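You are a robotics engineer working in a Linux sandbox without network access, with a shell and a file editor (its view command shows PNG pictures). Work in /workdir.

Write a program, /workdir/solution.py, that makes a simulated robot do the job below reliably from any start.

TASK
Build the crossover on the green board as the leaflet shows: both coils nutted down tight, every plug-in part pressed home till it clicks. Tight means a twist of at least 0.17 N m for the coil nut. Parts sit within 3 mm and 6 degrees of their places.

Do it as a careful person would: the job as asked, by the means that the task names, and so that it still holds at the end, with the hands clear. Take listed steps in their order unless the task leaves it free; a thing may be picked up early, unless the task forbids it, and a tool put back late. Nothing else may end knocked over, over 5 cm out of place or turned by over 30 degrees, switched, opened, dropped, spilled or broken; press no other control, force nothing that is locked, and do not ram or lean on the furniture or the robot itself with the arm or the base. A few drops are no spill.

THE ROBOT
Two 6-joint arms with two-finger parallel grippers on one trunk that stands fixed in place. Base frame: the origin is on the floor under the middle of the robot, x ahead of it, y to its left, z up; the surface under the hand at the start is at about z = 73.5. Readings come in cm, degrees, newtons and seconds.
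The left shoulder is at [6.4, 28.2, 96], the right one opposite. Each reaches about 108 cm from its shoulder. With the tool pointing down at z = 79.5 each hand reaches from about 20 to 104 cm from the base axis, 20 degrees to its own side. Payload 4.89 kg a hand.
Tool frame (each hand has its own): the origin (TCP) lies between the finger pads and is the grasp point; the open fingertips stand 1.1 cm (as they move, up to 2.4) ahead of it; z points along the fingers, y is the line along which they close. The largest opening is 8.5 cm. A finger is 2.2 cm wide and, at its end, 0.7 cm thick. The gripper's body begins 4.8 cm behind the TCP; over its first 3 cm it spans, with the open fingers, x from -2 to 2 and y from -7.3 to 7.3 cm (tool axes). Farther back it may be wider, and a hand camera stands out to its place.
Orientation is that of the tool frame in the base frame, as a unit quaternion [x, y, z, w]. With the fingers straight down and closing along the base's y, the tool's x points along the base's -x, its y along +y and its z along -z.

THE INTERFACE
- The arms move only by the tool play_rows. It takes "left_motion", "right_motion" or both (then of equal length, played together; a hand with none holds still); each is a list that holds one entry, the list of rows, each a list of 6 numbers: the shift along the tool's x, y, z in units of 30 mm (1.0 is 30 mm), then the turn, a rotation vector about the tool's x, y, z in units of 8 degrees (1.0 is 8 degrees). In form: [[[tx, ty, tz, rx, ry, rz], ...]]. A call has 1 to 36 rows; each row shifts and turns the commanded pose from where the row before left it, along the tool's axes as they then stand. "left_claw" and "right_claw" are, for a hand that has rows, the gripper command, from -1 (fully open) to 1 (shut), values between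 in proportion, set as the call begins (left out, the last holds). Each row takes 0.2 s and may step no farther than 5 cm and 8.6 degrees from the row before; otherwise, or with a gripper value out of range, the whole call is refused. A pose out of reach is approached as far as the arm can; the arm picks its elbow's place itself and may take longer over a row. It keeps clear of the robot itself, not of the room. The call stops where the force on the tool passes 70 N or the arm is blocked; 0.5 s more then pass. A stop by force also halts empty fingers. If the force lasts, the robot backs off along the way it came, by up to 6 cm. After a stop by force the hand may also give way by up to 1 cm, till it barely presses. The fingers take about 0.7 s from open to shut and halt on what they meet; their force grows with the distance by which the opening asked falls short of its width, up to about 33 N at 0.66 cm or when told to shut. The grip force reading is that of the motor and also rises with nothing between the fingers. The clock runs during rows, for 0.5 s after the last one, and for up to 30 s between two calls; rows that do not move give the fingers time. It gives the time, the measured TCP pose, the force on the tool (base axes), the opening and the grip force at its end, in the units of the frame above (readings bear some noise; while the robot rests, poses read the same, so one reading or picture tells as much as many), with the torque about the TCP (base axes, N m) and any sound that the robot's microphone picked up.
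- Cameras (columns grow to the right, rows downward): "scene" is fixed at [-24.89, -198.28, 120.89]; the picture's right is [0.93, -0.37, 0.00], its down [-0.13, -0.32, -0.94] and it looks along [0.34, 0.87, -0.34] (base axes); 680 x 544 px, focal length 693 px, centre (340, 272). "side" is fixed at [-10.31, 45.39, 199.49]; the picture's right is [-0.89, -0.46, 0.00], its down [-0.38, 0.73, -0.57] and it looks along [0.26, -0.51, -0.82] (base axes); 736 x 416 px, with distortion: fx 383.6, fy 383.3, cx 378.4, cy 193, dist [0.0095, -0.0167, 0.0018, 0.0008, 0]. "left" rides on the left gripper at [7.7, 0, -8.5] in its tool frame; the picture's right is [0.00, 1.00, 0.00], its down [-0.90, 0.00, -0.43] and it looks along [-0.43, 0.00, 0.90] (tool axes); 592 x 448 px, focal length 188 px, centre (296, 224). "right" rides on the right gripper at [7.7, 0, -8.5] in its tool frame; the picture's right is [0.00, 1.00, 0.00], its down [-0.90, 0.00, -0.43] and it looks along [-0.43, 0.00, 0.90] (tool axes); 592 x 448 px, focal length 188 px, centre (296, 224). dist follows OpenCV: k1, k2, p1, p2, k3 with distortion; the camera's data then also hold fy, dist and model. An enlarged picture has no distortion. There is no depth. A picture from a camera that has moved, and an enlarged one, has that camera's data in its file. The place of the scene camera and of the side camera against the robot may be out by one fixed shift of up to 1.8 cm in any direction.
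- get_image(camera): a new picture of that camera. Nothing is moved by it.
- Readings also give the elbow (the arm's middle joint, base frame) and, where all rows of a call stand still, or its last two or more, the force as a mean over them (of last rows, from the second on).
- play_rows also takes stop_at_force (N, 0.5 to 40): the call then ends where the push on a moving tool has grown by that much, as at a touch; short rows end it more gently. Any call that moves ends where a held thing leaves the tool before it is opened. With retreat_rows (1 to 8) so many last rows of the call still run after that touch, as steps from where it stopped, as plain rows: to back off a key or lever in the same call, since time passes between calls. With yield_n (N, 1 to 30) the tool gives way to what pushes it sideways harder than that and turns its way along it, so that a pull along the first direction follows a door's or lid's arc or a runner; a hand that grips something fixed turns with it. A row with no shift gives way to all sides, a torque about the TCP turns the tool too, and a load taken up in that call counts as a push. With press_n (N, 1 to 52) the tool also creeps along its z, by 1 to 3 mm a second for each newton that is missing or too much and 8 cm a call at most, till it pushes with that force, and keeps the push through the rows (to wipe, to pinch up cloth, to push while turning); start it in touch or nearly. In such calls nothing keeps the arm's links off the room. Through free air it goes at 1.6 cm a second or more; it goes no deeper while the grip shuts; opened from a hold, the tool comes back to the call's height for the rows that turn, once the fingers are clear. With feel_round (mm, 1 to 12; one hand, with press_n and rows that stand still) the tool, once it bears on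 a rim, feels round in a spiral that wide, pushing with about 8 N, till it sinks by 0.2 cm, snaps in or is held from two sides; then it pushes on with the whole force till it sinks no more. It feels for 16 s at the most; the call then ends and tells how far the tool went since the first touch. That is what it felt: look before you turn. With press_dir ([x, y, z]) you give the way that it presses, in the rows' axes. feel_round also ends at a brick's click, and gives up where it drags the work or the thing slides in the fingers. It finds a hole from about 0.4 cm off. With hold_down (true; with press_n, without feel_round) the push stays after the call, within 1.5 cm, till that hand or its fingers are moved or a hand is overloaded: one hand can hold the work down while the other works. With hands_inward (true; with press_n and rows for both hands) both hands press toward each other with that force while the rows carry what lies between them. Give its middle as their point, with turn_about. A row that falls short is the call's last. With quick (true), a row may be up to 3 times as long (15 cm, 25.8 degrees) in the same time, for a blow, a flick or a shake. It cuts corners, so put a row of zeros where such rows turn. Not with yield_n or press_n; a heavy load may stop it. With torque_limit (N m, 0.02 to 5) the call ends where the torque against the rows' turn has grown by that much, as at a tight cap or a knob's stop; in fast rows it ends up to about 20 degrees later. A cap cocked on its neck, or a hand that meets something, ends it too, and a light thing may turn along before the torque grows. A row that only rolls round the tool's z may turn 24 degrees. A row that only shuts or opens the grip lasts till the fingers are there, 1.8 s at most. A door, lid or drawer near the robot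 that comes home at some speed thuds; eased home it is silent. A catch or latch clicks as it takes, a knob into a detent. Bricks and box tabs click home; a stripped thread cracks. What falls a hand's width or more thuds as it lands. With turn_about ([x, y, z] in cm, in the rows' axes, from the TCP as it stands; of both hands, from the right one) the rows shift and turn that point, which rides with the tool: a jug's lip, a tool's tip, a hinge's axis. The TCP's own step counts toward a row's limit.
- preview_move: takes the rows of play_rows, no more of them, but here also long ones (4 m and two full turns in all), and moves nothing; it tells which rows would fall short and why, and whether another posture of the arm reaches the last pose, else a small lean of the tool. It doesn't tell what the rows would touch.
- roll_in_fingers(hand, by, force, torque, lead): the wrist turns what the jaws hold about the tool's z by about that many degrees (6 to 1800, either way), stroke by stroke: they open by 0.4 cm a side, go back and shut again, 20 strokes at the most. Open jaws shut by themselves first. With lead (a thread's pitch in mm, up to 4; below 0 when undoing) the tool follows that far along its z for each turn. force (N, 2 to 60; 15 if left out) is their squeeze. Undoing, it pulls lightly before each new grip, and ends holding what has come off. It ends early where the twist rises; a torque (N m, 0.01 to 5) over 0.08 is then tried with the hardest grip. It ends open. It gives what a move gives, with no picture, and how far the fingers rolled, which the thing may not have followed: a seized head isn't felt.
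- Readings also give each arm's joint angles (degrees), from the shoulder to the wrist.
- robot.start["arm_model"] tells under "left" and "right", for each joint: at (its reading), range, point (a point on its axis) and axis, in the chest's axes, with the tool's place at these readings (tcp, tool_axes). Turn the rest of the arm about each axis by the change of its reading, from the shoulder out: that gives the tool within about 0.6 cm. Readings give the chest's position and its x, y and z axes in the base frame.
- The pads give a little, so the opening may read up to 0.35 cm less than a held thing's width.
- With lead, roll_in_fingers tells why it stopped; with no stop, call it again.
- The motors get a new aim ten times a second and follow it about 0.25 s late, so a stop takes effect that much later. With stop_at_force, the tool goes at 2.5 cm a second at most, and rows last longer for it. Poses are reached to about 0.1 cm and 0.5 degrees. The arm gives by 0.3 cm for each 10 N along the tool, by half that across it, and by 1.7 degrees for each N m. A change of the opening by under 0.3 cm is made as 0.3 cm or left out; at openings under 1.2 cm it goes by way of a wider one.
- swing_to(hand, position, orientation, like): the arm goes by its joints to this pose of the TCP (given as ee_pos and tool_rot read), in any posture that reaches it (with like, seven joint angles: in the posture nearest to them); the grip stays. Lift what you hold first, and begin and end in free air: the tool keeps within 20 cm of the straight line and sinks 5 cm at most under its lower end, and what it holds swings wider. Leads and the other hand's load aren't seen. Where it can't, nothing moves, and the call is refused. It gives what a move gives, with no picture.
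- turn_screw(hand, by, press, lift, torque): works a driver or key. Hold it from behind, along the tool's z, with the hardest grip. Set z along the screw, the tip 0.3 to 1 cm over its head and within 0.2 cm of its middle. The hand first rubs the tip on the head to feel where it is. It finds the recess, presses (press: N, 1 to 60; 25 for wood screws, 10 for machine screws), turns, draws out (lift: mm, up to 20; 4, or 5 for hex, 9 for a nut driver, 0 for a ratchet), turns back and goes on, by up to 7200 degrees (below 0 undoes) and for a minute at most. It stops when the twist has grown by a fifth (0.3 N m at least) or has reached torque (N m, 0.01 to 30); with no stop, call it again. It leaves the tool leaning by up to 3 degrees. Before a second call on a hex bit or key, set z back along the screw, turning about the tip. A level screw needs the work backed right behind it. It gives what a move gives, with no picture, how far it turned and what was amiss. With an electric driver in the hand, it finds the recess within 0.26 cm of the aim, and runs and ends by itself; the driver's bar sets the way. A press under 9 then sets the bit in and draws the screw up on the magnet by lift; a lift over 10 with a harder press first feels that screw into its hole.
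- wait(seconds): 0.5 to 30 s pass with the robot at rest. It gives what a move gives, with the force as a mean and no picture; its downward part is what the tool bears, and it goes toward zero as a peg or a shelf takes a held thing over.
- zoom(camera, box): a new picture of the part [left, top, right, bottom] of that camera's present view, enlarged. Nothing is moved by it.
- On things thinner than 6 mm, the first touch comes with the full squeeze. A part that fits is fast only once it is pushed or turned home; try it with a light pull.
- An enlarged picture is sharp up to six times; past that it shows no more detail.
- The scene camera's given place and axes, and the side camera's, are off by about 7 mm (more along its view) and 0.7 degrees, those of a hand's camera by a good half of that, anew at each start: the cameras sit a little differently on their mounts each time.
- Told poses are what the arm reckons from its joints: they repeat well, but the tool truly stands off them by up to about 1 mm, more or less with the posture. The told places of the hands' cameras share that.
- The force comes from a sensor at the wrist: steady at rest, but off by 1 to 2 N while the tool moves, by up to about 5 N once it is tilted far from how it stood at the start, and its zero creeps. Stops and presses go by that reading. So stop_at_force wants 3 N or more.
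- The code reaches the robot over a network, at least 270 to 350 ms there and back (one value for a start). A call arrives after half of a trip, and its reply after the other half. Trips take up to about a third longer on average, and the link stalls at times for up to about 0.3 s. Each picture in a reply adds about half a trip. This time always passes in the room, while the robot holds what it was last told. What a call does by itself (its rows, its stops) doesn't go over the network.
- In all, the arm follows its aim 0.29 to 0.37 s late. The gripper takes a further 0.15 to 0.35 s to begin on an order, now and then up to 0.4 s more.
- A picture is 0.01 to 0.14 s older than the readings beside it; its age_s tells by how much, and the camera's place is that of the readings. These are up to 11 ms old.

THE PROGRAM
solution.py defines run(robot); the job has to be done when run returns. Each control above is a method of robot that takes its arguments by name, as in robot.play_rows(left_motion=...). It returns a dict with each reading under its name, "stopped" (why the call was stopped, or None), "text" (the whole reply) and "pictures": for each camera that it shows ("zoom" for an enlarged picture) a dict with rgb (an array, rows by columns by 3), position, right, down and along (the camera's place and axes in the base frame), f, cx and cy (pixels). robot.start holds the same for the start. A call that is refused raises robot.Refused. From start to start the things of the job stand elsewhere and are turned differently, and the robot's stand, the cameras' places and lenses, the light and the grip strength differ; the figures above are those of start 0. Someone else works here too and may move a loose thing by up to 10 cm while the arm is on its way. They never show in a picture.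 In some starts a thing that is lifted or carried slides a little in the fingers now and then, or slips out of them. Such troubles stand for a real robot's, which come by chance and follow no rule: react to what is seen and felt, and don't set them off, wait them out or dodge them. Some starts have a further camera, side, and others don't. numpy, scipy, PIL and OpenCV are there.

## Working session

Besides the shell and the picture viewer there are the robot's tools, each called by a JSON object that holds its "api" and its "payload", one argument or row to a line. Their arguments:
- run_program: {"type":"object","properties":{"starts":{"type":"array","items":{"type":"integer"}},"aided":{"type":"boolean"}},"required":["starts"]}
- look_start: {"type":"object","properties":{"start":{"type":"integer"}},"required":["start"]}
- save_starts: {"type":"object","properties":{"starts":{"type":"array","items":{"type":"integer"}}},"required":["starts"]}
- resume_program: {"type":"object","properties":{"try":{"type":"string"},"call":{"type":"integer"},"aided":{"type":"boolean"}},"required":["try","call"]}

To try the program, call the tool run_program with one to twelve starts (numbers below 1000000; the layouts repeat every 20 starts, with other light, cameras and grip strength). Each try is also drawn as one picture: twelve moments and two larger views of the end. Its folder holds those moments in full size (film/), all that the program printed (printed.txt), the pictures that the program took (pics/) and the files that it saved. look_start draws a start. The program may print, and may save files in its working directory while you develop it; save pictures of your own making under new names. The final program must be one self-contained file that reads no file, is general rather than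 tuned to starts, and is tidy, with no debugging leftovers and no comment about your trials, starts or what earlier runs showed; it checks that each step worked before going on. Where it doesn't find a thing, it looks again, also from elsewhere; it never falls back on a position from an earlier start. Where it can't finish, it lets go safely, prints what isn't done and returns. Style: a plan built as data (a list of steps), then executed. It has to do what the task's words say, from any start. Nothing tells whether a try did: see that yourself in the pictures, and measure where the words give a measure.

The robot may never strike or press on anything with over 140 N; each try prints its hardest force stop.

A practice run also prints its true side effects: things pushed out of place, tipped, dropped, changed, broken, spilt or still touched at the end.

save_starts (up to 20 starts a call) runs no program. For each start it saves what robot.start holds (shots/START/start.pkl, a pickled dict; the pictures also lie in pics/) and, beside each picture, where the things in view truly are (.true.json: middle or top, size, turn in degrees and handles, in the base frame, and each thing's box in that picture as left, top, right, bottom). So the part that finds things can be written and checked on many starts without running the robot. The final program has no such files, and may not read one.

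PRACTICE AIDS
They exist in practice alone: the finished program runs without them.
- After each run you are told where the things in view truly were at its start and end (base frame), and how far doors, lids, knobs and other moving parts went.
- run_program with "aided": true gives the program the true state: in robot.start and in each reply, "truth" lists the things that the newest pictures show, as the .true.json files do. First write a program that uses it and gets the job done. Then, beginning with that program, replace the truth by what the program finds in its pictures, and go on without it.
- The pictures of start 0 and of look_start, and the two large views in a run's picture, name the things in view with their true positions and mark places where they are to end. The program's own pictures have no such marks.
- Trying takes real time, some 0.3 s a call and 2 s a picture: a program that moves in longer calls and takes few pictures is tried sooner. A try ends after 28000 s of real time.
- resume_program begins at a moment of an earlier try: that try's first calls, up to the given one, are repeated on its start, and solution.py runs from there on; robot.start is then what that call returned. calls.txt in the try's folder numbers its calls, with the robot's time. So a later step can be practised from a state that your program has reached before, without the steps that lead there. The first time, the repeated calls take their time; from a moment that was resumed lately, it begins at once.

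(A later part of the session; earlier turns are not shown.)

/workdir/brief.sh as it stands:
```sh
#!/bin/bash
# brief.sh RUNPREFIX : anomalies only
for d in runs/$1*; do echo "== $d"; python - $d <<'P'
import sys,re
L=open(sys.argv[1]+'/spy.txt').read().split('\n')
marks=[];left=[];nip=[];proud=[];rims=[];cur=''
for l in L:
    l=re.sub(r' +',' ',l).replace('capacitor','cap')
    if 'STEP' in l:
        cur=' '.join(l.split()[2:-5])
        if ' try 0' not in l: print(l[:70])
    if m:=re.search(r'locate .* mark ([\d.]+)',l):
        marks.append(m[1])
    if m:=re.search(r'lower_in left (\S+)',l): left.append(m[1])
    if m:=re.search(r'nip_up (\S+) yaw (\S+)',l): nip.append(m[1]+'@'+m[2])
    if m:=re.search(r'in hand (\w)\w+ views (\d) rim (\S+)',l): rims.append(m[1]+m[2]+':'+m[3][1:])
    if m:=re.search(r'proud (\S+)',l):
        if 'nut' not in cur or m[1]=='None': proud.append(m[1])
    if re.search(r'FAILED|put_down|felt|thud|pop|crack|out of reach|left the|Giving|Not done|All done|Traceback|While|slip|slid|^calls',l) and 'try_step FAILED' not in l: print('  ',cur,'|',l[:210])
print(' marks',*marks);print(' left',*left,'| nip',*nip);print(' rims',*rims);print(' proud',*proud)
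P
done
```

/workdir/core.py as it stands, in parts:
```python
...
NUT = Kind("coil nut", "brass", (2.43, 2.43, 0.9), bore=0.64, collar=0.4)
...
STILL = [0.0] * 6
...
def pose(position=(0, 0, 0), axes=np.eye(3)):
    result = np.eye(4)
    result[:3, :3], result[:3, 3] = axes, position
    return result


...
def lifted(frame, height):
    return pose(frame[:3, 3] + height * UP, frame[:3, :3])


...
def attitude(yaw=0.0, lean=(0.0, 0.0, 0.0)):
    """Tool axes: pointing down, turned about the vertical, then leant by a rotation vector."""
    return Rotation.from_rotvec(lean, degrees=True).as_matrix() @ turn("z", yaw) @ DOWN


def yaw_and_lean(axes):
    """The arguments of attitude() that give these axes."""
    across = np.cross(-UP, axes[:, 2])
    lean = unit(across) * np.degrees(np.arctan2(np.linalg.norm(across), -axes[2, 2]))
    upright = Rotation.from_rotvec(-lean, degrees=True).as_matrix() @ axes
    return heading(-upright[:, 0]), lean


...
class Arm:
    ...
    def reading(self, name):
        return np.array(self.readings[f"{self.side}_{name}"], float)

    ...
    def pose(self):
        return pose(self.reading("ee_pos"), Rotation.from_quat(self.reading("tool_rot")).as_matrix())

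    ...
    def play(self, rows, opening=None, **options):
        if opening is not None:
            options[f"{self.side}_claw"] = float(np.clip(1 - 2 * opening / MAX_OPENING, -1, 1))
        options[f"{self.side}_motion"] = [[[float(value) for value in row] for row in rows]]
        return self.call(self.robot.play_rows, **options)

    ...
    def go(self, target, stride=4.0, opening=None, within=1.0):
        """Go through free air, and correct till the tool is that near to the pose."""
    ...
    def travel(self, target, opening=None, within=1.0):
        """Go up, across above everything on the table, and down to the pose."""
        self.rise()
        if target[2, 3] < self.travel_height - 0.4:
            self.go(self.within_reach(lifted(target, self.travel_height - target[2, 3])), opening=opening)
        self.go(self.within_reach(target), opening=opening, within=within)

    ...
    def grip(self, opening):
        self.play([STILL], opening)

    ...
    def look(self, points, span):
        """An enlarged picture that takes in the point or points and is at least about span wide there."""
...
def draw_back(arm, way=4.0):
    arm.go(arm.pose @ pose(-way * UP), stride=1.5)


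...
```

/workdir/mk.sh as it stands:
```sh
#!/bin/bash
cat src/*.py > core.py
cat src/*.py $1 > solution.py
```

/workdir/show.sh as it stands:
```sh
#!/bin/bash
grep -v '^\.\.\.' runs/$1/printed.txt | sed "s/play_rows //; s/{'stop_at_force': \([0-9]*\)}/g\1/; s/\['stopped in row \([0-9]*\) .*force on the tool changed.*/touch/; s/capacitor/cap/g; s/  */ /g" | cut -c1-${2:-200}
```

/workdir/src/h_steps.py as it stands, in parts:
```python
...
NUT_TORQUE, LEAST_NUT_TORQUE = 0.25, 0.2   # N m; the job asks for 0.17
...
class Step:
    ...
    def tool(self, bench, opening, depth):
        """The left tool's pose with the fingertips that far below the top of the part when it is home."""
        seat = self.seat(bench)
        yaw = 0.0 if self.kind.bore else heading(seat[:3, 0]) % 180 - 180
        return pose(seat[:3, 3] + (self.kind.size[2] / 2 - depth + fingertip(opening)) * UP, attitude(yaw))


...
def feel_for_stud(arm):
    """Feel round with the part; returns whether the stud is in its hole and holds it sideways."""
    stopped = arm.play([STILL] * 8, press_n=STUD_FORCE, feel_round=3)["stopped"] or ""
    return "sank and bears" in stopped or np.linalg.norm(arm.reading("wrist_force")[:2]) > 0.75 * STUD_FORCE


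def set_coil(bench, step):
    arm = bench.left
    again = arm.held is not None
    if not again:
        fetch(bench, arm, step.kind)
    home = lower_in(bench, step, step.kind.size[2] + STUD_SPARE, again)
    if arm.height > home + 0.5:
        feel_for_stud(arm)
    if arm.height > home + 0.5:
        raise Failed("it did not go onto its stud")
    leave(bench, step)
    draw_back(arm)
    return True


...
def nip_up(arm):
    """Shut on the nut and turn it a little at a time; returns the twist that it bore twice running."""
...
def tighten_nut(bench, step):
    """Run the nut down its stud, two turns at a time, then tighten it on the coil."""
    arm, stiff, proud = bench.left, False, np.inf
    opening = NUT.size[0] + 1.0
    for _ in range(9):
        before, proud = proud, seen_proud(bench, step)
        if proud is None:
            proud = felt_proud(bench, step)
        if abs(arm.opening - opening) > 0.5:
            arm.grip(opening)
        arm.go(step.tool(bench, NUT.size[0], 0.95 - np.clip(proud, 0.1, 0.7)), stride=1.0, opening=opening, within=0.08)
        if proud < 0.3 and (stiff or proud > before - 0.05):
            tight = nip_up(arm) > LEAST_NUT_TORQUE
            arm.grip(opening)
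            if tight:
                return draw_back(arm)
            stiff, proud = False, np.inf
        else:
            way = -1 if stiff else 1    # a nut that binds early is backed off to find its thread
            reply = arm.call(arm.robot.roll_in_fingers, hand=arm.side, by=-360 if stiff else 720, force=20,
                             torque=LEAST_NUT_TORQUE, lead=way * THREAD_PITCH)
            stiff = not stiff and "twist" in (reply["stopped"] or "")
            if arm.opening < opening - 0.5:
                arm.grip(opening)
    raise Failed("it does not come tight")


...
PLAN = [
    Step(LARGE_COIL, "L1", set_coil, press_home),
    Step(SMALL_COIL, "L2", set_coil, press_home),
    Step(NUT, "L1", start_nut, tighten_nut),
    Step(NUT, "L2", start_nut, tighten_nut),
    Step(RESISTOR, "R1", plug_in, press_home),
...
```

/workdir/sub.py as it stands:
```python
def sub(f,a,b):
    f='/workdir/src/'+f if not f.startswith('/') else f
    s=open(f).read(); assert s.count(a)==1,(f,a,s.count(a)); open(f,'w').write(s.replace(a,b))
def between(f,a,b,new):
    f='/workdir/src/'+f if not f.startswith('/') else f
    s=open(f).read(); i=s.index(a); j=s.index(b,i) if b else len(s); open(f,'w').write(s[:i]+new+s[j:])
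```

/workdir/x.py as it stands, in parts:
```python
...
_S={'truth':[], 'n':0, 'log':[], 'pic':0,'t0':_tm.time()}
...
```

{"api": "run_program", "payload": {
  "starts": [102,103,104,105,107,108,109,110,111,112,113,118],
  "aided": true
}}

```text
start 102: the program ran to its end; ended at 1293 s after 489 calls; force stops 0; side effects: none; picture: runs/026_start102/film.png
truly, at the start (base frame, cm): large copper coil middle [58.7, 40.7, 74.9], turned 57.0 degrees; small copper coil middle [59.4, 28.1, 74.5], turned -35.0 degrees; large capacitor middle [37.7, -14.9, 74.7], turned -69.0 degrees; medium capacitor middle [36.4, -5.4, 74.4], turned 138.0 degrees; small capacitor middle [34.6, -22.5, 74.2], turned 110.0 degrees; power resistor middle [50.2, -15.0, 74.2], turned -8.0 degrees; power resistor middle [39.7, -35.5, 74.1], turned -126.0 degrees; link plug middle [62.2, -3.2, 74.1], turned 170.0 degrees; link plug middle [56.0, -39.1, 74.1], turned 2.0 degrees; coil nut middle [41.3, 21.3, 74.1], turned -1.0 degrees; coil nut middle [59.1, 19.6, 74.1], turned 79.0 degrees; leaflet middle [77.6, -21.5, 86.8], turned -96.0 degrees; diffuser chart middle [81.1, 23.0, 86.8], turned 90.0 degrees
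truly, at the end (base frame, cm): large copper coil middle [55.7, 11.3, 76.5], turned 57.0 degrees; small copper coil middle [55.9, -8.0, 76.1], turned -36.0 degrees; large capacitor middle [56.7, 4.2, 76.2], turned 90.0 degrees; medium capacitor middle [56.7, -1.8, 76.0], turned 90.0 degrees; small capacitor middle [48.5, -7.8, 75.8], turned 90.0 degrees; power resistor middle [51.9, 5.4, 75.6], turned 90.0 degrees; power resistor middle [51.9, -1.4, 75.6], turned 90.0 degrees; link plug middle [47.9, 12.0, 75.8], turned 90.0 degrees; link plug middle [47.5, 2.0, 75.8], turned 90.0 degrees; coil nut middle [55.9, -8.0, 77.7], turned -29.0 degrees; coil nut middle [55.7, 11.3, 78.5], turned 38.0 degrees; bass port middle [45.0, 56.0, 75.7], turned -90.0 degrees; control knob middle [52.5, 53.5, 74.3], turned -90.0 degrees; full range driver middle [53.0, 61.5, 75.1], turned -90.0 degrees; small tweeter middle [45.0, 64.0, 74.7], turned -90.0 degrees; control knob middle [58.5, 53.5, 74.3], turned -90.0 degrees
All done. | calls 489 pics 125 real 1694 16:44:13 17:12:27

start 103: the program ran to its end; ended at 1431 s after 543 calls; force stops 0; side effects: none; picture: runs/026_start103/film.png
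truly, at the start (base frame, cm): large copper coil middle [50.2, 19.4, 74.9], turned -73.0 degrees; small copper coil middle [52.6, 36.8, 74.5], turned 82.0 degrees; large capacitor middle [45.2, -8.7, 74.7], turned 31.0 degrees; medium capacitor middle [60.3, -16.1, 75.5], turned -164.0 degrees; small capacitor middle [46.0, -33.7, 74.2], turned -35.0 degrees; power resistor middle [45.6, -18.4, 74.1], turned 75.0 degrees; power resistor middle [72.3, -33.4, 74.1], turned -115.0 degrees; link plug middle [73.2, -9.1, 74.1], turned -5.0 degrees; link plug middle [51.1, -19.0, 74.1], turned 7.0 degrees; coil nut middle [69.8, 32.6, 74.1], turned -82.0 degrees; coil nut middle [51.4, 10.3, 74.1], turned -85.0 degrees; leaflet middle [87.3, -21.2, 86.8], turned -93.0 degrees; diffuser chart middle [91.1, 23.0, 86.8], turned 90.0 degrees
truly, at the end (base frame, cm): large copper coil middle [65.6, 11.3, 76.5], turned -76.0 degrees; small copper coil middle [65.9, -8.0, 76.1], turned 82.0 degrees; large capacitor middle [66.7, 4.2, 76.2], turned 90.0 degrees; medium capacitor middle [66.7, -1.8, 76.0], turned 90.0 degrees; small capacitor middle [58.5, -7.8, 75.8], turned 90.0 degrees; power resistor middle [61.9, -1.4, 75.6], turned 90.0 degrees; power resistor middle [61.9, 5.4, 75.6], turned 90.0 degrees; link plug middle [57.9, 12.0, 75.8], turned 90.0 degrees; link plug middle [57.5, 2.0, 75.8], turned 90.0 degrees; coil nut middle [65.9, -8.0, 77.7], turned -111.0 degrees; coil nut middle [65.7, 11.3, 78.5], turned -115.0 degrees; bass port middle [55.0, 56.0, 75.7], turned -90.0 degrees; small tweeter middle [55.0, 64.0, 74.7], turned -90.0 degrees; control knob middle [62.5, 53.5, 74.3], turned -90.0 degrees; brass thumb nut middle [47.7, 68.8, 74.1], turned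 -90.0 degrees; full range driver middle [63.0, 61.5, 75.1], turned -90.0 degrees
All done. | calls 543 pics 135 real 1891 16:44:16 17:15:47

start 104: the program ran to its end; ended at 1398 s after 578 calls; force stops 0; side effects: none; picture: runs/026_start104/film.png
truly, at the start (base frame, cm): large copper coil middle [73.2, 27.0, 74.9], turned 157.0 degrees; small copper coil middle [81.8, 31.5, 74.5], turned -74.0 degrees; large capacitor middle [51.2, -9.0, 74.7], turned -159.0 degrees; medium capacitor middle [62.8, -34.3, 74.4], turned -38.0 degrees; small capacitor middle [71.0, -11.5, 75.1], turned 48.0 degrees; power resistor middle [51.0, -17.6, 74.1], turned -28.0 degrees; power resistor middle [58.0, -7.5, 74.1], turned -69.0 degrees; link plug middle [77.8, 2.3, 74.1], turned 96.0 degrees; link plug middle [52.9, -1.7, 74.1], turned -3.0 degrees; coil nut middle [58.3, 25.8, 74.1], turned -148.0 degrees; coil nut middle [71.8, 37.4, 74.1], turned 2.0 degrees; bass port middle [60.0, 61.0, 75.7], turned -90.0 degrees; control knob middle [67.5, 58.5, 74.3], turned -90.0 degrees; leaflet middle [93.7, -17.2, 86.8], turned -87.0 degrees; control knob middle [73.5, 58.5, 74.3], turned -90.0 degrees; diffuser chart middle [96.1, 28.0, 86.8], turned 90.0 degrees
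truly, at the end (base frame, cm): large copper coil middle [70.7, 16.3, 76.5], turned 156.0 degrees; small copper coil middle [70.9, -3.0, 76.1], turned -74.0 degrees; large capacitor middle [71.7, 9.2, 76.2], turned 90.0 degrees; medium capacitor middle [71.7, 3.2, 76.0], turned 90.0 degrees; small capacitor middle [63.5, -2.8, 75.8], turned -90.0 degrees; power resistor middle [66.9, 3.6, 75.6], turned 90.0 degrees; power resistor middle [66.9, 10.4, 75.6], turned 90.0 degrees; link plug middle [62.5, 7.0, 75.8], turned -90.0 degrees; link plug middle [62.9, 17.0, 75.8], turned 90.0 degrees; coil nut middle [70.7, 16.3, 78.5], turned -178.0 degrees; coil nut middle [70.9, -3.0, 77.7], turned -30.0 degrees; bass port middle [60.0, 61.0, 75.7], turned -90.0 degrees; small tweeter middle [60.0, 69.0, 74.7], turned -90.0 degrees; control knob middle [67.5, 58.5, 74.3], turned -90.0 degrees; brass thumb nut middle [52.7, 73.8, 74.1], turned -90.0 degrees; full range driver middle [68.0, 66.5, 75.1], turned -90.0 degrees
All done. | calls 578 pics 150 real 1853 16:45:18 17:16:11

start 105: the program ran to its end; ended at 1318 s after 518 calls; force stops 0; side effects: none; picture: runs/026_start105/film.png
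truly, at the start (base frame, cm): large copper coil middle [52.3, 4.7, 74.9], turned 38.0 degrees; small copper coil middle [58.6, 22.8, 74.5], turned -51.0 degrees; large capacitor middle [75.3, -44.3, 74.7], turned 162.0 degrees; medium capacitor middle [61.1, -42.4, 74.4], turned -158.0 degrees; small capacitor middle [48.9, -28.7, 74.2], turned -39.0 degrees; power resistor middle [53.8, -8.5, 74.1], turned -101.0 degrees; power resistor middle [53.1, -37.5, 74.1], turned 88.0 degrees; link plug middle [71.0, -20.1, 74.1], turned -123.0 degrees; link plug middle [76.5, -22.6, 74.1], turned -36.0 degrees; coil nut middle [79.6, 3.3, 74.1], turned 120.0 degrees; coil nut middle [65.3, 23.3, 74.1], turned -4.0 degrees; leaflet middle [92.3, -26.7, 86.8], turned -88.0 degrees
truly, at the end (base frame, cm): large copper coil middle [70.6, 6.3, 76.5], turned 38.0 degrees; small copper coil middle [70.9, -13.0, 76.1], turned -16.0 degrees; large capacitor middle [71.7, -0.8, 76.2], turned 90.0 degrees; medium capacitor middle [71.7, -6.8, 76.0], turned 90.0 degrees; small capacitor middle [63.5, -12.8, 75.8], turned 90.0 degrees; power resistor middle [66.9, 0.4, 75.6], turned 90.0 degrees; power resistor middle [66.9, -6.4, 75.6], turned 90.0 degrees; link plug middle [62.9, 7.0, 75.8], turned 90.0 degrees; link plug middle [62.5, -3.0, 75.8], turned 90.0 degrees; coil nut middle [70.9, -13.0, 77.7], turned 78.0 degrees; coil nut middle [70.7, 6.3, 78.5], turned -32.0 degrees; bass port middle [60.0, 51.0, 75.7], turned -90.0 degrees; brass thumb nut middle [52.7, 63.8, 74.1], turned -90.0 degrees; small tweeter middle [60.0, 59.0, 74.7], turned -90.0 degrees; brass thumb nut middle [52.7, 69.6, 74.1], turned -90.0 degrees; small tweeter middle [60.0, 66.0, 74.7],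 turned -90.0 degrees
All done. | calls 518 pics 135 real 1874 16:43:10 17:14:24

start 107: the program ran to its end; ended at 1284 s after 479 calls; force stops 0; side effects: none; picture: runs/026_start107/film.png
truly, at the start (base frame, cm): large copper coil middle [65.8, 34.3, 74.9], turned -130.0 degrees; small copper coil middle [52.7, 13.8, 74.5], turned -128.0 degrees; large capacitor middle [53.8, -4.3, 74.7], turned -150.0 degrees; medium capacitor middle [78.2, -30.1, 74.4], turned 79.0 degrees; small capacitor middle [50.8, 3.8, 74.2], turned 46.0 degrees; power resistor middle [51.7, -19.4, 74.1], turned 153.0 degrees; power resistor middle [54.0, -26.5, 74.1], turned -6.0 degrees; link plug middle [60.1, -6.4, 74.1], turned 132.0 degrees; link plug middle [69.1, -3.9, 74.5], turned 98.0 degrees; coil nut middle [77.2, 41.2, 74.1], turned 1.0 degrees; coil nut middle [81.6, 15.0, 74.1], turned -34.0 degrees; control knob middle [67.5, 63.5, 74.3], turned -90.0 degrees; bass port middle [60.0, 66.0, 75.7], turned -90.0 degrees; control knob middle [73.5, 63.5, 74.3], turned -90.0 degrees; diffuser chart middle [96.1, 33.0, 86.8], turned 90.0 degrees
truly, at the end (base frame, cm): large copper coil middle [70.6, 21.3, 76.5], turned -131.0 degrees; small copper coil middle [70.9, 1.9, 76.1], turned -129.0 degrees; large capacitor middle [71.7, 14.2, 76.2], turned 90.0 degrees; medium capacitor middle [71.7, 8.2, 76.0], turned 90.0 degrees; small capacitor middle [63.5, 2.2, 75.8], turned 90.0 degrees; power resistor middle [66.9, 8.6, 75.6], turned 90.0 degrees; power resistor middle [66.9, 15.4, 75.6], turned 90.0 degrees; link plug middle [62.5, 12.0, 75.8], turned 90.0 degrees; link plug middle [62.9, 22.0, 75.8], turned 90.0 degrees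; coil nut middle [70.7, 21.3, 78.5], turned -95.0 degrees; coil nut middle [70.9, 2.0, 77.7], turned -66.0 degrees; bass port middle [60.0, 66.0, 75.7], turned -90.0 degrees; control knob middle [67.5, 63.5, 74.3], turned -90.0 degrees; small tweeter middle [60.0, 74.0, 74.7], turned -90.0 degrees; brass thumb nut middle [52.7, 78.8, 74.1], turned -90.0 degrees; full range driver middle [68.0, 71.5, 75.1], turned -90.0 degrees
All done. | calls 479 pics 118 real 1730 16:45:15 17:14:05

start 108: the program ran to its end; ended at 1259 s after 501 calls; force stops 0; side effects: none; picture: runs/026_start108/film.png
truly, at the start (base frame, cm): large copper coil middle [64.6, 46.4, 74.9], turned 56.0 degrees; small copper coil middle [55.2, 8.9, 74.5], turned 102.0 degrees; large capacitor middle [54.0, -4.4, 74.7], turned -122.0 degrees; medium capacitor middle [56.3, -20.3, 74.4], turned -144.0 degrees; small capacitor middle [56.9, -11.2, 74.2], turned 88.0 degrees; power resistor middle [61.8, -0.9, 74.1], turned 70.0 degrees; power resistor middle [79.9, -14.0, 74.1], turned 14.0 degrees; link plug middle [82.5, -4.0, 74.1], turned 105.0 degrees; link plug middle [71.1, -16.7, 74.5], turned 85.0 degrees; coil nut middle [80.0, 33.8, 74.1], turned -131.0 degrees; coil nut middle [56.6, 20.8, 74.1], turned -122.0 degrees; bass port middle [65.0, 56.0, 75.7], turned -90.0 degrees; control knob middle [72.5, 53.5, 74.3], turned -90.0 degrees; control knob middle [78.5, 53.5, 74.3], turned -90.0 degrees; full range driver middle [73.0, 61.5, 75.1], turned -90.0 degrees
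truly, at the end (base frame, cm): large copper coil middle [75.7, 11.3, 76.5], turned 56.0 degrees; small copper coil middle [76.0, -8.0, 76.1], turned 102.0 degrees; large capacitor middle [76.7, 4.2, 76.2], turned 90.0 degrees; medium capacitor middle [76.7, -1.8, 76.0], turned 90.0 degrees; small capacitor middle [68.5, -7.8, 75.8], turned 90.0 degrees; power resistor middle [71.9, -1.4, 75.6], turned 90.0 degrees; power resistor middle [71.9, 5.4, 75.6], turned 90.0 degrees; link plug middle [67.9, 12.0, 75.8], turned 90.0 degrees; link plug middle [67.5, 2.0, 75.8], turned 90.0 degrees; coil nut middle [75.9, -8.0, 77.7], turned -166.0 degrees; coil nut middle [75.7, 11.3, 78.5], turned -150.0 degrees; bass port middle [65.0, 56.0, 75.7], turned -90.0 degrees; brass thumb nut middle [57.7, 68.8, 74.1], turned -90.0 degrees; small tweeter middle [65.0, 64.0, 74.7], turned -90.0 degrees; brass thumb nut middle [57.7, 74.6, 74.1], turned -90.0 degrees; control knob middle [72.5, 53.5, 74.3], turned -90.0 degrees
All done. | calls 501 pics 125 real 1785 16:43:09 17:12:55

start 109: the program ran to its end; ended at 1323 s after 517 calls; force stops 0; side effects: none; picture: runs/026_start109/film.png
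truly, at the start (base frame, cm): large copper coil middle [60.4, 38.9, 74.9], turned -169.0 degrees; small copper coil middle [53.0, 29.4, 74.5], turned 70.0 degrees; large capacitor middle [57.5, -34.1, 74.7], turned -148.0 degrees; medium capacitor middle [43.4, -9.3, 74.4], turned -159.0 degrees; small capacitor middle [57.6, -10.0, 74.6], turned -43.0 degrees; power resistor middle [42.1, -0.7, 74.1], turned -149.0 degrees; power resistor middle [42.2, -33.8, 74.1], turned -47.0 degrees; link plug middle [43.7, -24.8, 74.1], turned -77.0 degrees; link plug middle [69.9, -10.6, 74.1], turned -90.0 degrees; coil nut middle [70.9, 17.8, 74.1], turned -123.0 degrees; coil nut middle [40.7, 21.4, 74.1], turned -58.0 degrees; leaflet middle [85.0, -15.7, 86.8], turned -89.0 degrees; diffuser chart middle [86.1, 28.0, 86.8], turned 90.0 degrees
truly, at the end (base frame, cm): large copper coil middle [60.7, 16.3, 76.5], turned -173.0 degrees; small copper coil middle [60.8, -3.0, 76.1], turned 75.0 degrees; large capacitor middle [61.7, 9.2, 76.2], turned 90.0 degrees; medium capacitor middle [61.7, 3.2, 76.0], turned 90.0 degrees; small capacitor middle [53.5, -2.8, 75.8], turned 90.0 degrees; power resistor middle [56.9, 10.4, 75.6], turned 90.0 degrees; power resistor middle [56.9, 3.6, 75.6], turned 90.0 degrees; link plug middle [52.5, 7.0, 75.8], turned 90.0 degrees; link plug middle [52.9, 17.0, 75.8], turned 90.0 degrees; coil nut middle [60.7, 16.3, 78.5], turned -158.0 degrees; coil nut middle [60.9, -3.0, 77.7], turned -97.0 degrees; bass port middle [50.0, 61.0, 75.7], turned -90.0 degrees; control knob middle [57.5, 58.5, 74.3], turned -90.0 degrees; small tweeter middle [50.0, 69.0, 74.7], turned -90.0 degrees; full range driver middle [58.0, 66.5, 75.1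], turned -90.0 degrees; control knob middle [63.5, 58.5, 74.3], turned -90.0 degrees
All done. | calls 517 pics 135 real 1899 16:43:08 17:14:47

start 110: the program ran to its end; ended at 1213 s after 483 calls; force stops 0; side effects: none; picture: runs/026_start110/film.png
truly, at the start (base frame, cm): large copper coil middle [62.8, 24.1, 74.9], turned -52.0 degrees; small copper coil middle [77.2, 32.1, 74.5], turned -165.0 degrees; large capacitor middle [52.2, -14.5, 74.7], turned -9.0 degrees; medium capacitor middle [54.3, -26.8, 74.4], turned -25.0 degrees; small capacitor middle [68.8, -39.9, 74.2], turned -59.0 degrees; power resistor middle [76.5, -11.1, 74.5], turned 73.0 degrees; power resistor middle [61.5, -15.4, 74.1], turned -3.0 degrees; link plug middle [52.5, -7.5, 74.1], turned 154.0 degrees; link plug middle [77.3, -24.1, 74.1], turned -76.0 degrees; coil nut middle [51.3, 2.1, 74.1], turned -85.0 degrees; coil nut middle [71.3, 41.9, 74.1], turned -165.0 degrees
truly, at the end (base frame, cm): large copper coil middle [70.7, 11.3, 76.5], turned -50.0 degrees; small copper coil middle [70.9, -7.9, 76.1], turned -152.0 degrees; large capacitor middle [71.7, 4.2, 76.2], turned 90.0 degrees; medium capacitor middle [71.7, -1.8, 76.0], turned 90.0 degrees; small capacitor middle [63.5, -7.8, 75.8], turned 90.0 degrees; power resistor middle [66.9, 5.4, 75.6], turned 90.0 degrees; power resistor middle [66.9, -1.4, 75.6], turned 90.0 degrees; link plug middle [62.9, 12.0, 75.8], turned 90.0 degrees; link plug middle [62.5, 2.0, 75.8], turned 90.0 degrees; coil nut middle [70.9, -8.0, 77.7], turned -119.0 degrees; coil nut middle [70.7, 11.3, 78.5], turned 168.0 degrees; bass port middle [60.0, 56.0, 75.7], turned -90.0 degrees;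 small tweeter middle [60.0, 64.0, 74.7], turned -90.0 degrees; brass thumb nut middle [52.7, 68.8, 74.1], turned -90.0 degrees; control knob middle [67.5, 53.5, 74.3], turned -90.0 degrees; full range driver middle [68.0, 61.5, 75.1], turned -90.0 degrees
All done. | calls 483 pics 126 real 1653 16:44:10 17:11:42

start 111: the program ran to its end; ended at 1413 s after 554 calls; force stops 0; side effects: none; picture: runs/026_start111/film.png
truly, at the start (base frame, cm): large copper coil middle [61.0, 31.3, 74.9], turned -4.0 degrees; small copper coil middle [81.3, 32.0, 74.5], turned 171.0 degrees; large capacitor middle [78.9, -28.9, 74.7], turned -1.0 degrees; medium capacitor middle [57.1, 7.2, 74.4], turned -41.0 degrees; small capacitor middle [54.8, -10.5, 74.2], turned 7.0 degrees; power resistor middle [68.3, -30.2, 74.1], turned -161.0 degrees; power resistor middle [79.7, -5.4, 74.1], turned 117.0 degrees; link plug middle [55.7, -18.5, 74.1], turned 21.0 degrees; link plug middle [55.6, -3.6, 74.1], turned 77.0 degrees; coil nut middle [60.6, 18.7, 74.1], turned -125.0 degrees; coil nut middle [59.6, 49.6, 74.1], turned -53.0 degrees; bass port middle [65.0, 66.0, 75.7], turned -90.0 degrees; control knob middle [72.5, 63.5, 74.3], turned -90.0 degrees
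truly, at the end (base frame, cm): large copper coil middle [75.6, 21.3, 76.5], turned -8.0 degrees; small copper coil middle [75.9, 2.0, 76.1], turned 169.0 degrees; large capacitor middle [76.7, 14.2, 76.2], turned 90.0 degrees; medium capacitor middle [76.7, 8.2, 76.0], turned 90.0 degrees; small capacitor middle [68.5, 2.2, 75.8], turned 90.0 degrees; power resistor middle [71.9, 8.6, 75.6], turned 90.0 degrees; power resistor middle [71.9, 15.4, 75.6], turned 90.0 degrees; link plug middle [67.5, 12.0, 75.8], turned 90.0 degrees; link plug middle [67.9, 22.0, 75.8], turned 90.0 degrees; coil nut middle [75.9, 2.0, 77.7], turned -146.0 degrees; coil nut middle [75.7, 21.3, 78.5], turned -85.0 degrees; bass port middle [65.0, 66.0, 75.7], turned -90.0 degrees; control knob middle [72.5, 63.5, 74.3], turned -90.0 degrees; small tweeter middle [65.0, 74.0, 74.7], turned -90.0 degrees; brass thumb nut middle [57.7, 78.8, 74.1], turned -90.0 degrees; full range driver middle [73.0, 71.5, 75.1], turned -90.0 degrees
All done. | calls 554 pics 141 real 1881 16:45:14 17:16:35

start 112: the program ran to its end; ended at 1324 s after 500 calls; force stops 0; side effects: none; picture: runs/026_start112/film.png
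truly, at the start (base frame, cm): large copper coil middle [61.0, 21.7, 74.9], turned -139.0 degrees; small copper coil middle [58.9, 30.1, 74.5], turned 25.0 degrees; large capacitor middle [60.6, -38.1, 74.7], turned -14.0 degrees; medium capacitor middle [82.0, -19.1, 74.4], turned 110.0 degrees; small capacitor middle [59.2, -6.1, 74.2], turned -31.0 degrees; power resistor middle [83.2, -29.4, 74.1], turned 121.0 degrees; power resistor middle [53.3, -15.4, 74.1], turned 107.0 degrees; link plug middle [69.1, -38.8, 74.1], turned 37.0 degrees; link plug middle [57.1, 4.9, 74.1], turned -144.0 degrees; coil nut middle [82.7, 42.8, 74.1], turned 106.0 degrees; coil nut middle [70.7, 29.2, 74.1], turned 157.0 degrees; leaflet middle [97.2, -22.1, 86.8], turned -91.0 degrees
truly, at the end (base frame, cm): large copper coil middle [75.6, 11.3, 76.5], turned -138.0 degrees; small copper coil middle [75.9, -8.0, 76.1], turned 24.0 degrees; large capacitor middle [76.7, 4.2, 76.2], turned 90.0 degrees; medium capacitor middle [76.7, -1.8, 76.0], turned 90.0 degrees; small capacitor middle [68.5, -7.8, 75.8], turned 90.0 degrees; power resistor middle [71.9, -1.4, 75.6], turned 90.0 degrees; power resistor middle [71.9, 5.4, 75.6], turned 90.0 degrees; link plug middle [67.9, 12.0, 75.8], turned 90.0 degrees; link plug middle [67.5, 2.0, 75.8], turned 90.0 degrees; coil nut middle [75.7, 11.3, 78.5], turned 87.0 degrees; coil nut middle [75.9, -8.0, 77.7], turned 128.0 degrees; bass port middle [65.0, 56.0, 75.7], turned -90.0 degrees; brass thumb nut middle [57.7, 68.8, 74.1], turned -90.0 degrees; small tweeter middle [65.0, 64.0, 74.7], turned -90.0 degrees; brass thumb nut middle [57.7, 74.6, 74.1], turned -90.0 degrees; control knob middle [72.5, 53.5, 74.3], turned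 -90.0 degrees
All done. | calls 500 pics 132 real 1883 16:43:09 17:14:32

start 113: the program ran to its end; ended at 1388 s after 537 calls; force stops 0; side effects: none; picture: runs/026_start113/film.png
truly, at the start (base frame, cm): large copper coil middle [64.5, 24.9, 74.9], turned 14.0 degrees; small copper coil middle [76.6, 3.5, 74.5], turned -112.0 degrees; large capacitor middle [48.1, 1.0, 74.7], turned -10.0 degrees; medium capacitor middle [72.4, -9.8, 74.6], turned 15.0 degrees; small capacitor middle [45.2, -5.8, 74.2], turned -112.0 degrees; power resistor middle [65.4, -36.0, 74.1], turned -170.0 degrees; power resistor middle [44.2, -33.0, 74.1], turned -53.0 degrees; link plug middle [72.5, -24.9, 74.1], turned 135.0 degrees; link plug middle [46.5, -18.6, 74.1], turned -146.0 degrees; coil nut middle [55.4, 28.2, 74.1], turned -1.0 degrees; coil nut middle [56.9, 22.5, 74.1], turned -13.0 degrees; leaflet middle [85.9, -22.0, 86.8], turned -90.0 degrees; control knob middle [62.5, 53.5, 74.3], turned -90.0 degrees; diffuser chart middle [91.1, 23.0, 86.8], turned 90.0 degrees; bass port middle [55.0, 56.0, 75.7], turned -90.0 degrees; control knob middle [68.5, 53.5, 74.3], turned -90.0 degrees
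truly, at the end (base frame, cm): large copper coil middle [65.7, 11.3, 76.5], turned 14.0 degrees; small copper coil middle [65.9, -7.9, 76.1], turned -112.0 degrees; large capacitor middle [66.7, 4.2, 76.2], turned 90.0 degrees; medium capacitor middle [66.7, -1.8, 76.0], turned 90.0 degrees; small capacitor middle [58.5, -7.8, 75.8], turned 90.0 degrees; power resistor middle [61.9, 5.4, 75.6], turned -90.0 degrees; power resistor middle [61.9, -1.4, 75.6], turned 90.0 degrees; link plug middle [57.9, 12.0, 75.8], turned 90.0 degrees; link plug middle [57.5, 2.0, 75.8], turned 90.0 degrees; coil nut middle [65.9, -8.0, 77.7], turned -34.0 degrees; coil nut middle [65.7, 11.3, 78.5], turned -47.0 degrees; bass port middle [55.0, 56.0, 75.7], turned -90.0 degrees; small tweeter middle [55.0, 64.0, 74.7], turned -90.0 degrees; control knob middle [62.5, 53.5, 74.3], turned -90.0 degrees; brass thumb nut middle [47.7, 68.8, 74.1], turned -90.0 degrees; full range driver middle [63.0, 61.5, 75.1], turned -90.0 degrees
All done. | calls 537 pics 144 real 1802 16:44:05 17:14:07

start 118: the program ran to its end; ended at 1475 s after 573 calls; force stops 0; side effects: none; picture: runs/026_start118/film.png
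truly, at the start (base frame, cm): large copper coil middle [55.6, 24.1, 74.9], turned -77.0 degrees; small copper coil middle [83.3, 48.5, 74.5], turned 111.0 degrees; large capacitor middle [84.0, -29.9, 74.7], turned 95.0 degrees; medium capacitor middle [65.1, -34.6, 74.4], turned 116.0 degrees; small capacitor middle [62.9, 0.3, 74.5], turned 5.0 degrees; power resistor middle [62.0, 6.9, 74.4], turned -172.0 degrees; power resistor middle [58.5, -23.2, 74.1], turned 14.0 degrees; link plug middle [82.2, 1.6, 74.1], turned 79.0 degrees; link plug middle [82.6, -14.9, 74.1], turned 161.0 degrees; coil nut middle [66.6, 32.0, 74.1], turned 4.0 degrees; coil nut middle [56.9, 38.1, 74.1], turned 164.0 degrees
truly, at the end (base frame, cm): large copper coil middle [75.7, 16.3, 76.5], turned -77.0 degrees; small copper coil middle [75.9, -3.0, 76.1], turned 111.0 degrees; large capacitor middle [76.7, 9.2, 76.2], turned 90.0 degrees; medium capacitor middle [76.7, 3.2, 76.0], turned 90.0 degrees; small capacitor middle [68.5, -2.8, 75.8], turned 90.0 degrees; power resistor middle [71.9, 10.4, 75.6], turned 90.0 degrees; power resistor middle [71.9, 3.6, 75.6], turned 90.0 degrees; link plug middle [67.9, 17.0, 75.8], turned 90.0 degrees; link plug middle [67.5, 7.0, 75.8], turned 90.0 degrees; coil nut middle [75.7, 16.3, 78.5], turned -25.0 degrees; coil nut middle [75.9, -3.0, 77.7], turned 128.0 degrees; bass port middle [65.0, 61.0, 75.7], turned -90.0 degrees; brass thumb nut middle [57.7, 73.8, 74.1], turned -90.0 degrees; small tweeter middle [65.0, 69.0, 74.7], turned -90.0 degrees; control knob middle [72.5, 58.5, 74.3], turned -90.0 degrees; full range driver middle [73.0, 66.5, 75.1], turned -90.0 degrees
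All done. | calls 573 pics 143 real 1971 16:45:19 17:18:11
```

```bash
cd /workdir; ./brief.sh 026 | grep -v -E "^ (marks|rims|proud)|All done|calls |try_step|STEP| felt |play_rows|The " | sed 's/the commanded pose is now the measured one//; s/stopped in row//; s/runs.026_//' | cut -c1-170
```

```text
== start102
   link plug J1 |  #417 put_down right
 left 0.01 -0.03 0.61 0.60 0.04 0.05 0.05 0.07 0.07 0.68 0.10 | nip 0.29@-31 0.26@-7
== start103
   medium cap C2 |  #357 put_down right
   link plug J1 |  #444 put_down right
   link plug J2 |  #499 put_down right
 left 0.68 3.62 0.03 0.62 0.62 0.16 0.22 0.73 0.19 0.18 0.27 0.09 | nip 0.28@-19 0.27@-15
== start104
   small cap C3 |  #332 put_down right
   link plug J2 |  #482 put_down right
   link plug J2 |  #505 hand_over FAILED: the right arm was stopped:  17 (right hand): the held thing left the tool; 
   link plug J2 |  #531 put_down right
 left -0.02 0.08 0.62 0.59 0.12 0.18 0.16 0.14 0.15 0.14 0.12 | nip 0.26@-23 0.27@-12
== start105
   small coil L2 |  #170 pick FAILED: the left arm was stopped:  4 (left hand): the held thing left the tool; 
   small coil L2 |  #189 lower_in FAILED: the left arm was stopped:  11 (left hand): the held thing left the tool; 
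 left -0.01 0.00 0.64 0.61 0.02 0.48 0.70 0.03 0.24 0.04 0.77 | nip 0.28@-12 0.25@-56
== start107
   link plug J2 |  #434 put_down right
 left 0.01 -0.14 0.52 0.42 0.20 0.26 0.67 0.06 0.17 0.01 0.67 | nip 0.38@-32 0.28@-51
== start108
   link plug J1 |  #429 put_down right
 left 0.07 0.05 0.57 0.55 0.48 1.07 0.31 0.84 0.20 0.96 0.83 | nip 0.30@-39 0.23@-55
== start109
   large coil L1 |  #147 pick FAILED: the left arm was stopped:  4 (left hand): the held thing left the tool; 
   coil nut L1 |  #199 pick FAILED: the coil nut is no longer where it was seen
 left -0.02 2.80 0.56 0.72 0.18 0.32 0.77 0.86 0.16 0.16 0.13 | nip 0.36@-51 0.28@-32
== start110
   small coil L2 |  #155 pick FAILED: the small coil is no longer where it was seen
 left 0.06 0.03 0.63 0.49 0.25 0.80 0.07 0.09 0.80 0.02 0.75 | nip 0.29@-35 0.32@-19
== start111
   large coil L1 |  #142 pick FAILED: the left arm was stopped:  4 (left hand): the held thing left the tool; 
   coil nut L2 |  #233 pick FAILED: the left arm was stopped:  4 (left hand): the held thing left the tool; 
   coil nut L2 |  #251 pick FAILED: the left arm was stopped:  4 (left hand): the held thing left the tool; 
   resistor R1 |  #315 put_down right
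 left 3.52 0.06 0.61 0.59 0.11 0.80 0.35 0.11 0.14 0.15 0.29 | nip 0.28@-19 0.31@-35
== start112
   resistor R2 |  #308 pick FAILED: the resistor is no longer where it was seen
 left -0.02 0.01 0.67 0.62 0.12 0.17 0.22 0.08 0.69 0.09 0.21 | nip 0.27@-27 0.28@-32
== start113
   small cap C3 |  #312 pick FAILED: the small cap is no longer where it was seen
   medium cap C2 |  #359 put_down right
   link plug J1 |  #463 put_down right
 left 0.02 0.03 0.64 0.61 0.23 0.15 0.87 0.20 0.87 0.20 0.25 | nip 0.35@-27 0.33@-15
== start118
   resistor R1 |  #272 put_down right
   small cap C3 |  #364 put_down right
   link plug J1 |  #479 put_down right
   link plug J2 |  #530 put_down right
 left -0.02 0.00 0.65 0.63 0.21 0.16 0.06 0.15 0.19 0.83 0.79 | nip 0.30@-51 0.27@-31
```

```bash
cd /workdir && f(){ sed "s/stopped in row//; s/the force on the tool changed by as m.*/touch/; s/play_rows //; s/the left tool went since the first touch//; s/yaw 0 //g" | cut -c1-175; }; sed -n '/STEP large coil L1 try 0/,/STEP small coil/p' runs/026_start103/spy.txt | f; echo; sed -n '/STEP small coil L2 try 0/,/STEP coil nut/p' runs/026_start109/spy.txt | f; echo;  sed -n '/STEP large coil L1 try 1/,/STEP small coil/p' runs/026_start111/spy.txt | f; grep -h "feel_round" runs/026*/spy.txt | grep -v "it sank" | f
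```

```text
#129 STEP large coil L1 try 0 t=235.5 cpu=47 real=355
  #129 pick left large coil [50.15 19.41 74.85] w 5.4 open 6.6 yaw/lean 0.0 [-1. -1.  0.]
  #140 in hand left views 1 rim 0.90 at [-0.02  0.01  1.05] before err [ 0.05  0.05 -0.09] tilt 0/2 | fit err [ 0.05  0.05 -0.11] tilt 1/2
   #142 left {'stop_at_force': 4.5} [65.7, 11.28, 78.16] F [-0.1, 0.1, -1.3] w 5.19 [' 17 (left hand): touch
  #142 lower_in left 0.68
   #143 left {'press_n': 8, 'feel_round': 3} [65.73, 11.27, 78.12] F [-1.0, 0.3, 1.8] w 5.19 [': [0.04, -0.01, -0.03]', ' 8 (left hand): it sank and bears again, or is held fr
  #143 try_step FAILED: it did not go onto its stud
The large coil for L1: it did not go onto its stud.
#145 STEP large coil L1 try 1 t=275.2 cpu=47 real=411
  #151 in hand left views 2 rim 0.69 at [0.04 0.01 1.65] before err [-0.04 -0.03  0.58] tilt 0/1 | fit err [-0.09 -0.02 -0.04] tilt 2/1
   #156 left {'stop_at_force': 4.5} [65.6, 11.27, 81.72] F [0.0, 0.0, -2.0] w 5.19 [' 4 (left hand): touch
  #156 lower_in left 3.62
   #157 left {'press_n': 8, 'feel_round': 3} [65.52, 11.3, 78.08] F [4.0, 2.9, 7.1] w 5.19 [': [-0.12, -0.02, -0.16]']
  #160 proud -0.05 err [ 0.06  0.03 -0.05] tilt 0/0
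#160 STEP small coil L2 try 0 t=320.9 cpu=48 real=490

#174 STEP small coil L2 try 0 t=309.2 cpu=55 real=469
  #174 pick left small coil [53.09 29.45 74.4 ] w 4.0 open 5.2 yaw/lean 0.0 [-1. -1.  0.]
  #186 in hand left views 1 rim 0.91 at [0.02 0.   1.92] before err [-0.05 -0.06  0.38] tilt 0/2 | fit err [-0.03 -0.06 -0.09] tilt 1/2
  #188 in hand left views 2 rim 0.76 at [0.11 0.01 1.81] before err [-0.04 -0.05  0.38] tilt 0/2 | fit err [-0.11 -0.04  0.02] tilt 3/2
   #191 left {'stop_at_force': 4.5} [60.93, -3.03, 80.61] F [-0.6, -0.5, 0.7] w 3.85 [' 4 (left hand): touch
  #191 lower_in left 2.80
   #192 left {'press_n': 8, 'feel_round': 3} [60.76, -2.99, 77.86] F [1.1, -1.1, 0.6] w 3.85 [': [-0.17, 0.06, -0.01]', ' 8 (left hand): it sank and bears again, or is held fr
  #195 proud -0.05 err [ 0.15 -0.02 -0.1 ] tilt 0/0
#195 STEP coil nut L1 try 0 t=354.6 cpu=55 real=543

#144 STEP large coil L1 try 1 t=264.7 cpu=46 real=382
  #144 search ['large coil']
  #152 locate large coil [61.01 31.28 74.87] mark 0.91 err [ 0.11 -0.02 -0.03] tilt 1/0
  #152 pick left large coil [61.01 31.28 74.87] w 5.4 open 6.6 yaw/lean 0.0 [-1. -1.  0.]
  #163 in hand left views 1 rim 0.87 at [-0.06  0.    0.98] before err [ 0.09 -0.01 -0.05] tilt 0/1 | fit err [ 0.07 -0.   -0.08] tilt 0/1
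   #166 left {'stop_at_force': 4.5} [75.69, 21.36, 80.96] F [-0.3, -0.1, -1.9] w 5.37 [' 4 (left hand): touch
  #166 lower_in left 3.52
   #167 left {'press_n': 8, 'feel_round': 3} [75.66, 21.37, 77.35] F [6.7, -3.4, 6.5] w 5.33 [': [0.01, 0.03, -0.08]']
  #170 proud -0.03 err [ 0.13  0.03 -0.01] tilt 0/0
#170 STEP small coil L2 try 0 t=323.6 cpu=49 real=469
   #183 left {'press_n': 8, 'feel_round': 3} [55.74, 11.36, 81.09] F [10.6, -5.8, 11.4] w 2.32 [': [-0.04, 0.02, -0.13]']
   #157 left {'press_n': 8, 'feel_round': 3} [65.52, 11.3, 78.08] F [4.0, 2.9, 7.1] w 5.19 [': [-0.12, -0.02, -0.16]']
   #167 left {'press_n': 8, 'feel_round': 3} [75.66, 21.37, 77.35] F [6.7, -3.4, 6.5] w 5.33 [': [0.01, 0.03, -0.08]']
   #242 left {'press_n': 8, 'feel_round': 3} [75.9, -8.1, 80.02] F [-11.9, 9.1, 10.5] w 2.3 [': [-0.02, -0.01, -0.22]']
```

```bash
cd /workdir && grep -E "STEP resistor R1|nip_up" runs/024_start60/spy.txt | cut -c1-100; python - <<'E'
from sub import *
sub('h_steps.py','''    if arm.height > home + 0.5:
        feel_for_stud(arm)
    if arm.height > home + 0.5:
''','''    if arm.height > home + 1.2:
        feel_for_stud(arm)
    if arm.height > home + 1.2:
''')
sub('h_steps.py','''            tight = nip_up(arm) > LEAST_NUT_TORQUE
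            arm.grip(opening)
            if tight:
                return draw_back(arm)
''','''            twist = nip_up(arm)
            arm.grip(opening)
            if twist > LEAST_NUT_TORQUE:
                print(f"The nut on {step.place} bears a twist of {twist:.2f} N m.")
                return draw_back(arm)
''')
E
cat > e7.py <<'E'
def resumed(b):
    arm=b.left
    for step in (PLAN[3],PLAN[2]):
        seat=step.seat(b)
        def tr():
            arm.look(seat[:3,3],9)
            t=min([t for t in _S['truth'] if t['name']=='coil nut'],key=lambda t:np.linalg.norm(seat[:3,3]-t['centre']))
            return t['yaw']
        t=step.tool(b,NUT.size[0],0.85)
        arm.travel(lifted(t,3),3.5,within=.2)
        y=tr(); off=(y+15)%30-15
        for k in (0,15):
            tt=pose(t[:3,3],attitude(off+k))
            arm.go(tt,stride=1,opening=3.5,within=.08)
            z=arm.reading('torque')[2]; arm.grip(0)
            print(step.place,'yaw',y,'hand',off+k,'w',arm.opening,'tw',round(arm.reading('torque')[2]-z,2))
            if arm.opening<2.37: break
            arm.grip(3.5)
        o=[]
        for i in range(8):
            arm.play([[0,0,0,0,0,.12],STILL,STILL]); tw=arm.reading('torque')[2]-z
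            o.append(f"{tw:.2f}@{tr()-y:.1f}")
            if tw>.33: break
        print(*o)
        arm.grip(3.5); draw_back(arm)
E
python mkres.py 024_start60 $(grep "STEP resistor R1" runs/024_start60/spy.txt | head -1 | sed 's/#\([0-9]*\).*/\1/') e7.py && ./mk.sh x.py
```

```text
  #227 nip_up 0.29 yaw -36 grip 27.5: 5 -4 -14 9 17 21 17 27 25
  #279 nip_up 0.18 yaw -56 grip 27.6: 7 -1 -3 -5 13 11 19 13 29 15 25 16 19 6
  #301 nip_up 0.21 yaw -55 grip 27.3: 22 9 5 7 5 -4 -6 -13 12 25 17 21 18 17
#303 STEP resistor R1 try 0 t=820.5 cpu=70 real=1060
state of call 303 built ['large coil', 'small coil', 'coil nut', 'coil nut']
```

{"api": "resume_program", "payload": {
  "try": "024_start60",
  "call": 303,
  "aided": true
}}

```text
start 60: the program ran to its end; ended at 890 s after 58 calls; force stops 0; side effects: none; picture: runs/027_start60/film.png
truly, at the start (base frame, cm): large copper coil middle [47.0, 44.0, 74.9], turned 177.0 degrees; small copper coil middle [67.0, 31.5, 74.5], turned -60.0 degrees; large capacitor middle [71.8, -8.6, 74.9], turned -42.0 degrees; medium capacitor middle [45.6, -20.1, 74.4], turned 107.0 degrees; small capacitor middle [47.2, -11.0, 74.2], turned -33.0 degrees; power resistor middle [67.5, -34.3, 74.1], turned -40.0 degrees; power resistor middle [47.9, 0.9, 74.1], turned -1.0 degrees; link plug middle [60.7, -35.1, 74.1], turned 71.0 degrees; link plug middle [47.9, -25.7, 74.1], turned 0.0 degrees; coil nut middle [44.6, 9.5, 74.1], turned -161.0 degrees; coil nut middle [55.2, 25.8, 74.1], turned -25.0 degrees; leaflet middle [86.6, -16.5, 86.8], turned -91.0 degrees; diffuser chart middle [91.1, 28.0, 86.8], turned 90.0 degrees; control knob middle [62.5, 58.5, 74.3], turned -90.0 degrees; control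 knob middle [68.5, 58.5, 74.3], turned -90.0 degrees; bass port middle [55.0, 61.0, 75.7], turned -90.0 degrees
truly, at the end (base frame, cm): large copper coil middle [65.7, 16.3, 76.5], turned 177.0 degrees; small copper coil middle [65.9, -3.1, 76.1], turned -60.0 degrees; large capacitor middle [71.8, -8.6, 74.9], turned -42.0 degrees; medium capacitor middle [45.6, -20.1, 74.4], turned 107.0 degrees; small capacitor middle [47.2, -11.0, 74.2], turned -33.0 degrees; power resistor middle [67.5, -34.3, 74.1], turned -40.0 degrees; power resistor middle [47.9, 0.9, 74.1], turned -1.0 degrees; link plug middle [60.7, -35.1, 74.1], turned 71.0 degrees; link plug middle [47.9, -25.7, 74.1], turned 0.0 degrees; coil nut middle [65.9, -3.0, 77.7], turned 166.0 degrees; coil nut middle [65.7, 16.3, 78.5], turned -52.0 degrees; diffuser chart middle [91.1, 28.0, 86.8], turned 90.0 degrees; leaflet middle [86.6, -16.5, 86.8], turned -91.0 degrees; control knob middle [68.5, 58.5, 74.3], turned -90.0 degrees; control knob middle [62.5, 58.5, 74.3], turned -90.0 degrees
0.01@0.0 0.00@0.0 0.00@0.0 0.00@0.0 0.00@0.0 0.00@0.0 0.00@0.0 -0.01@0.0 | calls 361 pics 18 real 956 17:21:53 17:37:49
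```

```bash
cd /workdir && cat runs/027*/spy.txt | cut -c1-200
```

```text
L2 yaw 166.0 hand -14.0 w 2.47 tw 0.02
L2 yaw 166.0 hand 1.0 w 2.4 tw 0.1
0.02@0.0 0.00@0.0 0.00@0.0 -0.02@0.0 -0.02@0.0 -0.01@0.0 0.01@0.0 -0.02@0.0
L1 yaw -52.0 hand 8.0 w 2.4 tw 0.03
L1 yaw -52.0 hand 23.0 w 2.4 tw -0.01
0.01@0.0 0.00@0.0 0.00@0.0 0.00@0.0 0.00@0.0 0.00@0.0 0.00@0.0 -0.01@0.0
calls 361 pics 18 real 956 17:21:53 17:37:49
```

```bash
cd /workdir && cat > e7.py <<'E'
def resumed(b):
    arm=b.left
    for step in (PLAN[3],PLAN[2]):
        seat=step.seat(b)
        def tr():
            arm.look(seat[:3,3],9)
            t=min([t for t in _S['truth'] if t['name']=='coil nut'],key=lambda t:np.linalg.norm(seat[:3,3]-t['centre']))
            return t['yaw']
        t=step.tool(b,NUT.size[0],0.85)
        arm.travel(lifted(t,3),3.5,within=.2)
        y=tr()
        arm.go(pose(t[:3,3],attitude(20)),stride=1,opening=3.5,within=.08)
        z=arm.reading('torque')[2]; arm.grip(0)
        print(step.place,'nut yaw',y,'zero',z)
        for i in range(24):
            arm.play([[0,0,0,0,0,.25],STILL,STILL]); tw=arm.reading('torque')[2]-z
            print(f"h{yaw_and_lean(arm.pose[:3,:3])[0]:.1f} w{arm.opening:.2f} t{tw:.2f} n{tr()-y:.0f}",end=' | ')
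        print()
        arm.grip(3.5); draw_back(arm)
E
python mkres.py 024_start60 303 e7.py && ./mk.sh x.py
```

```text
state of call 303 built ['large coil', 'small coil', 'coil nut', 'coil nut']
```

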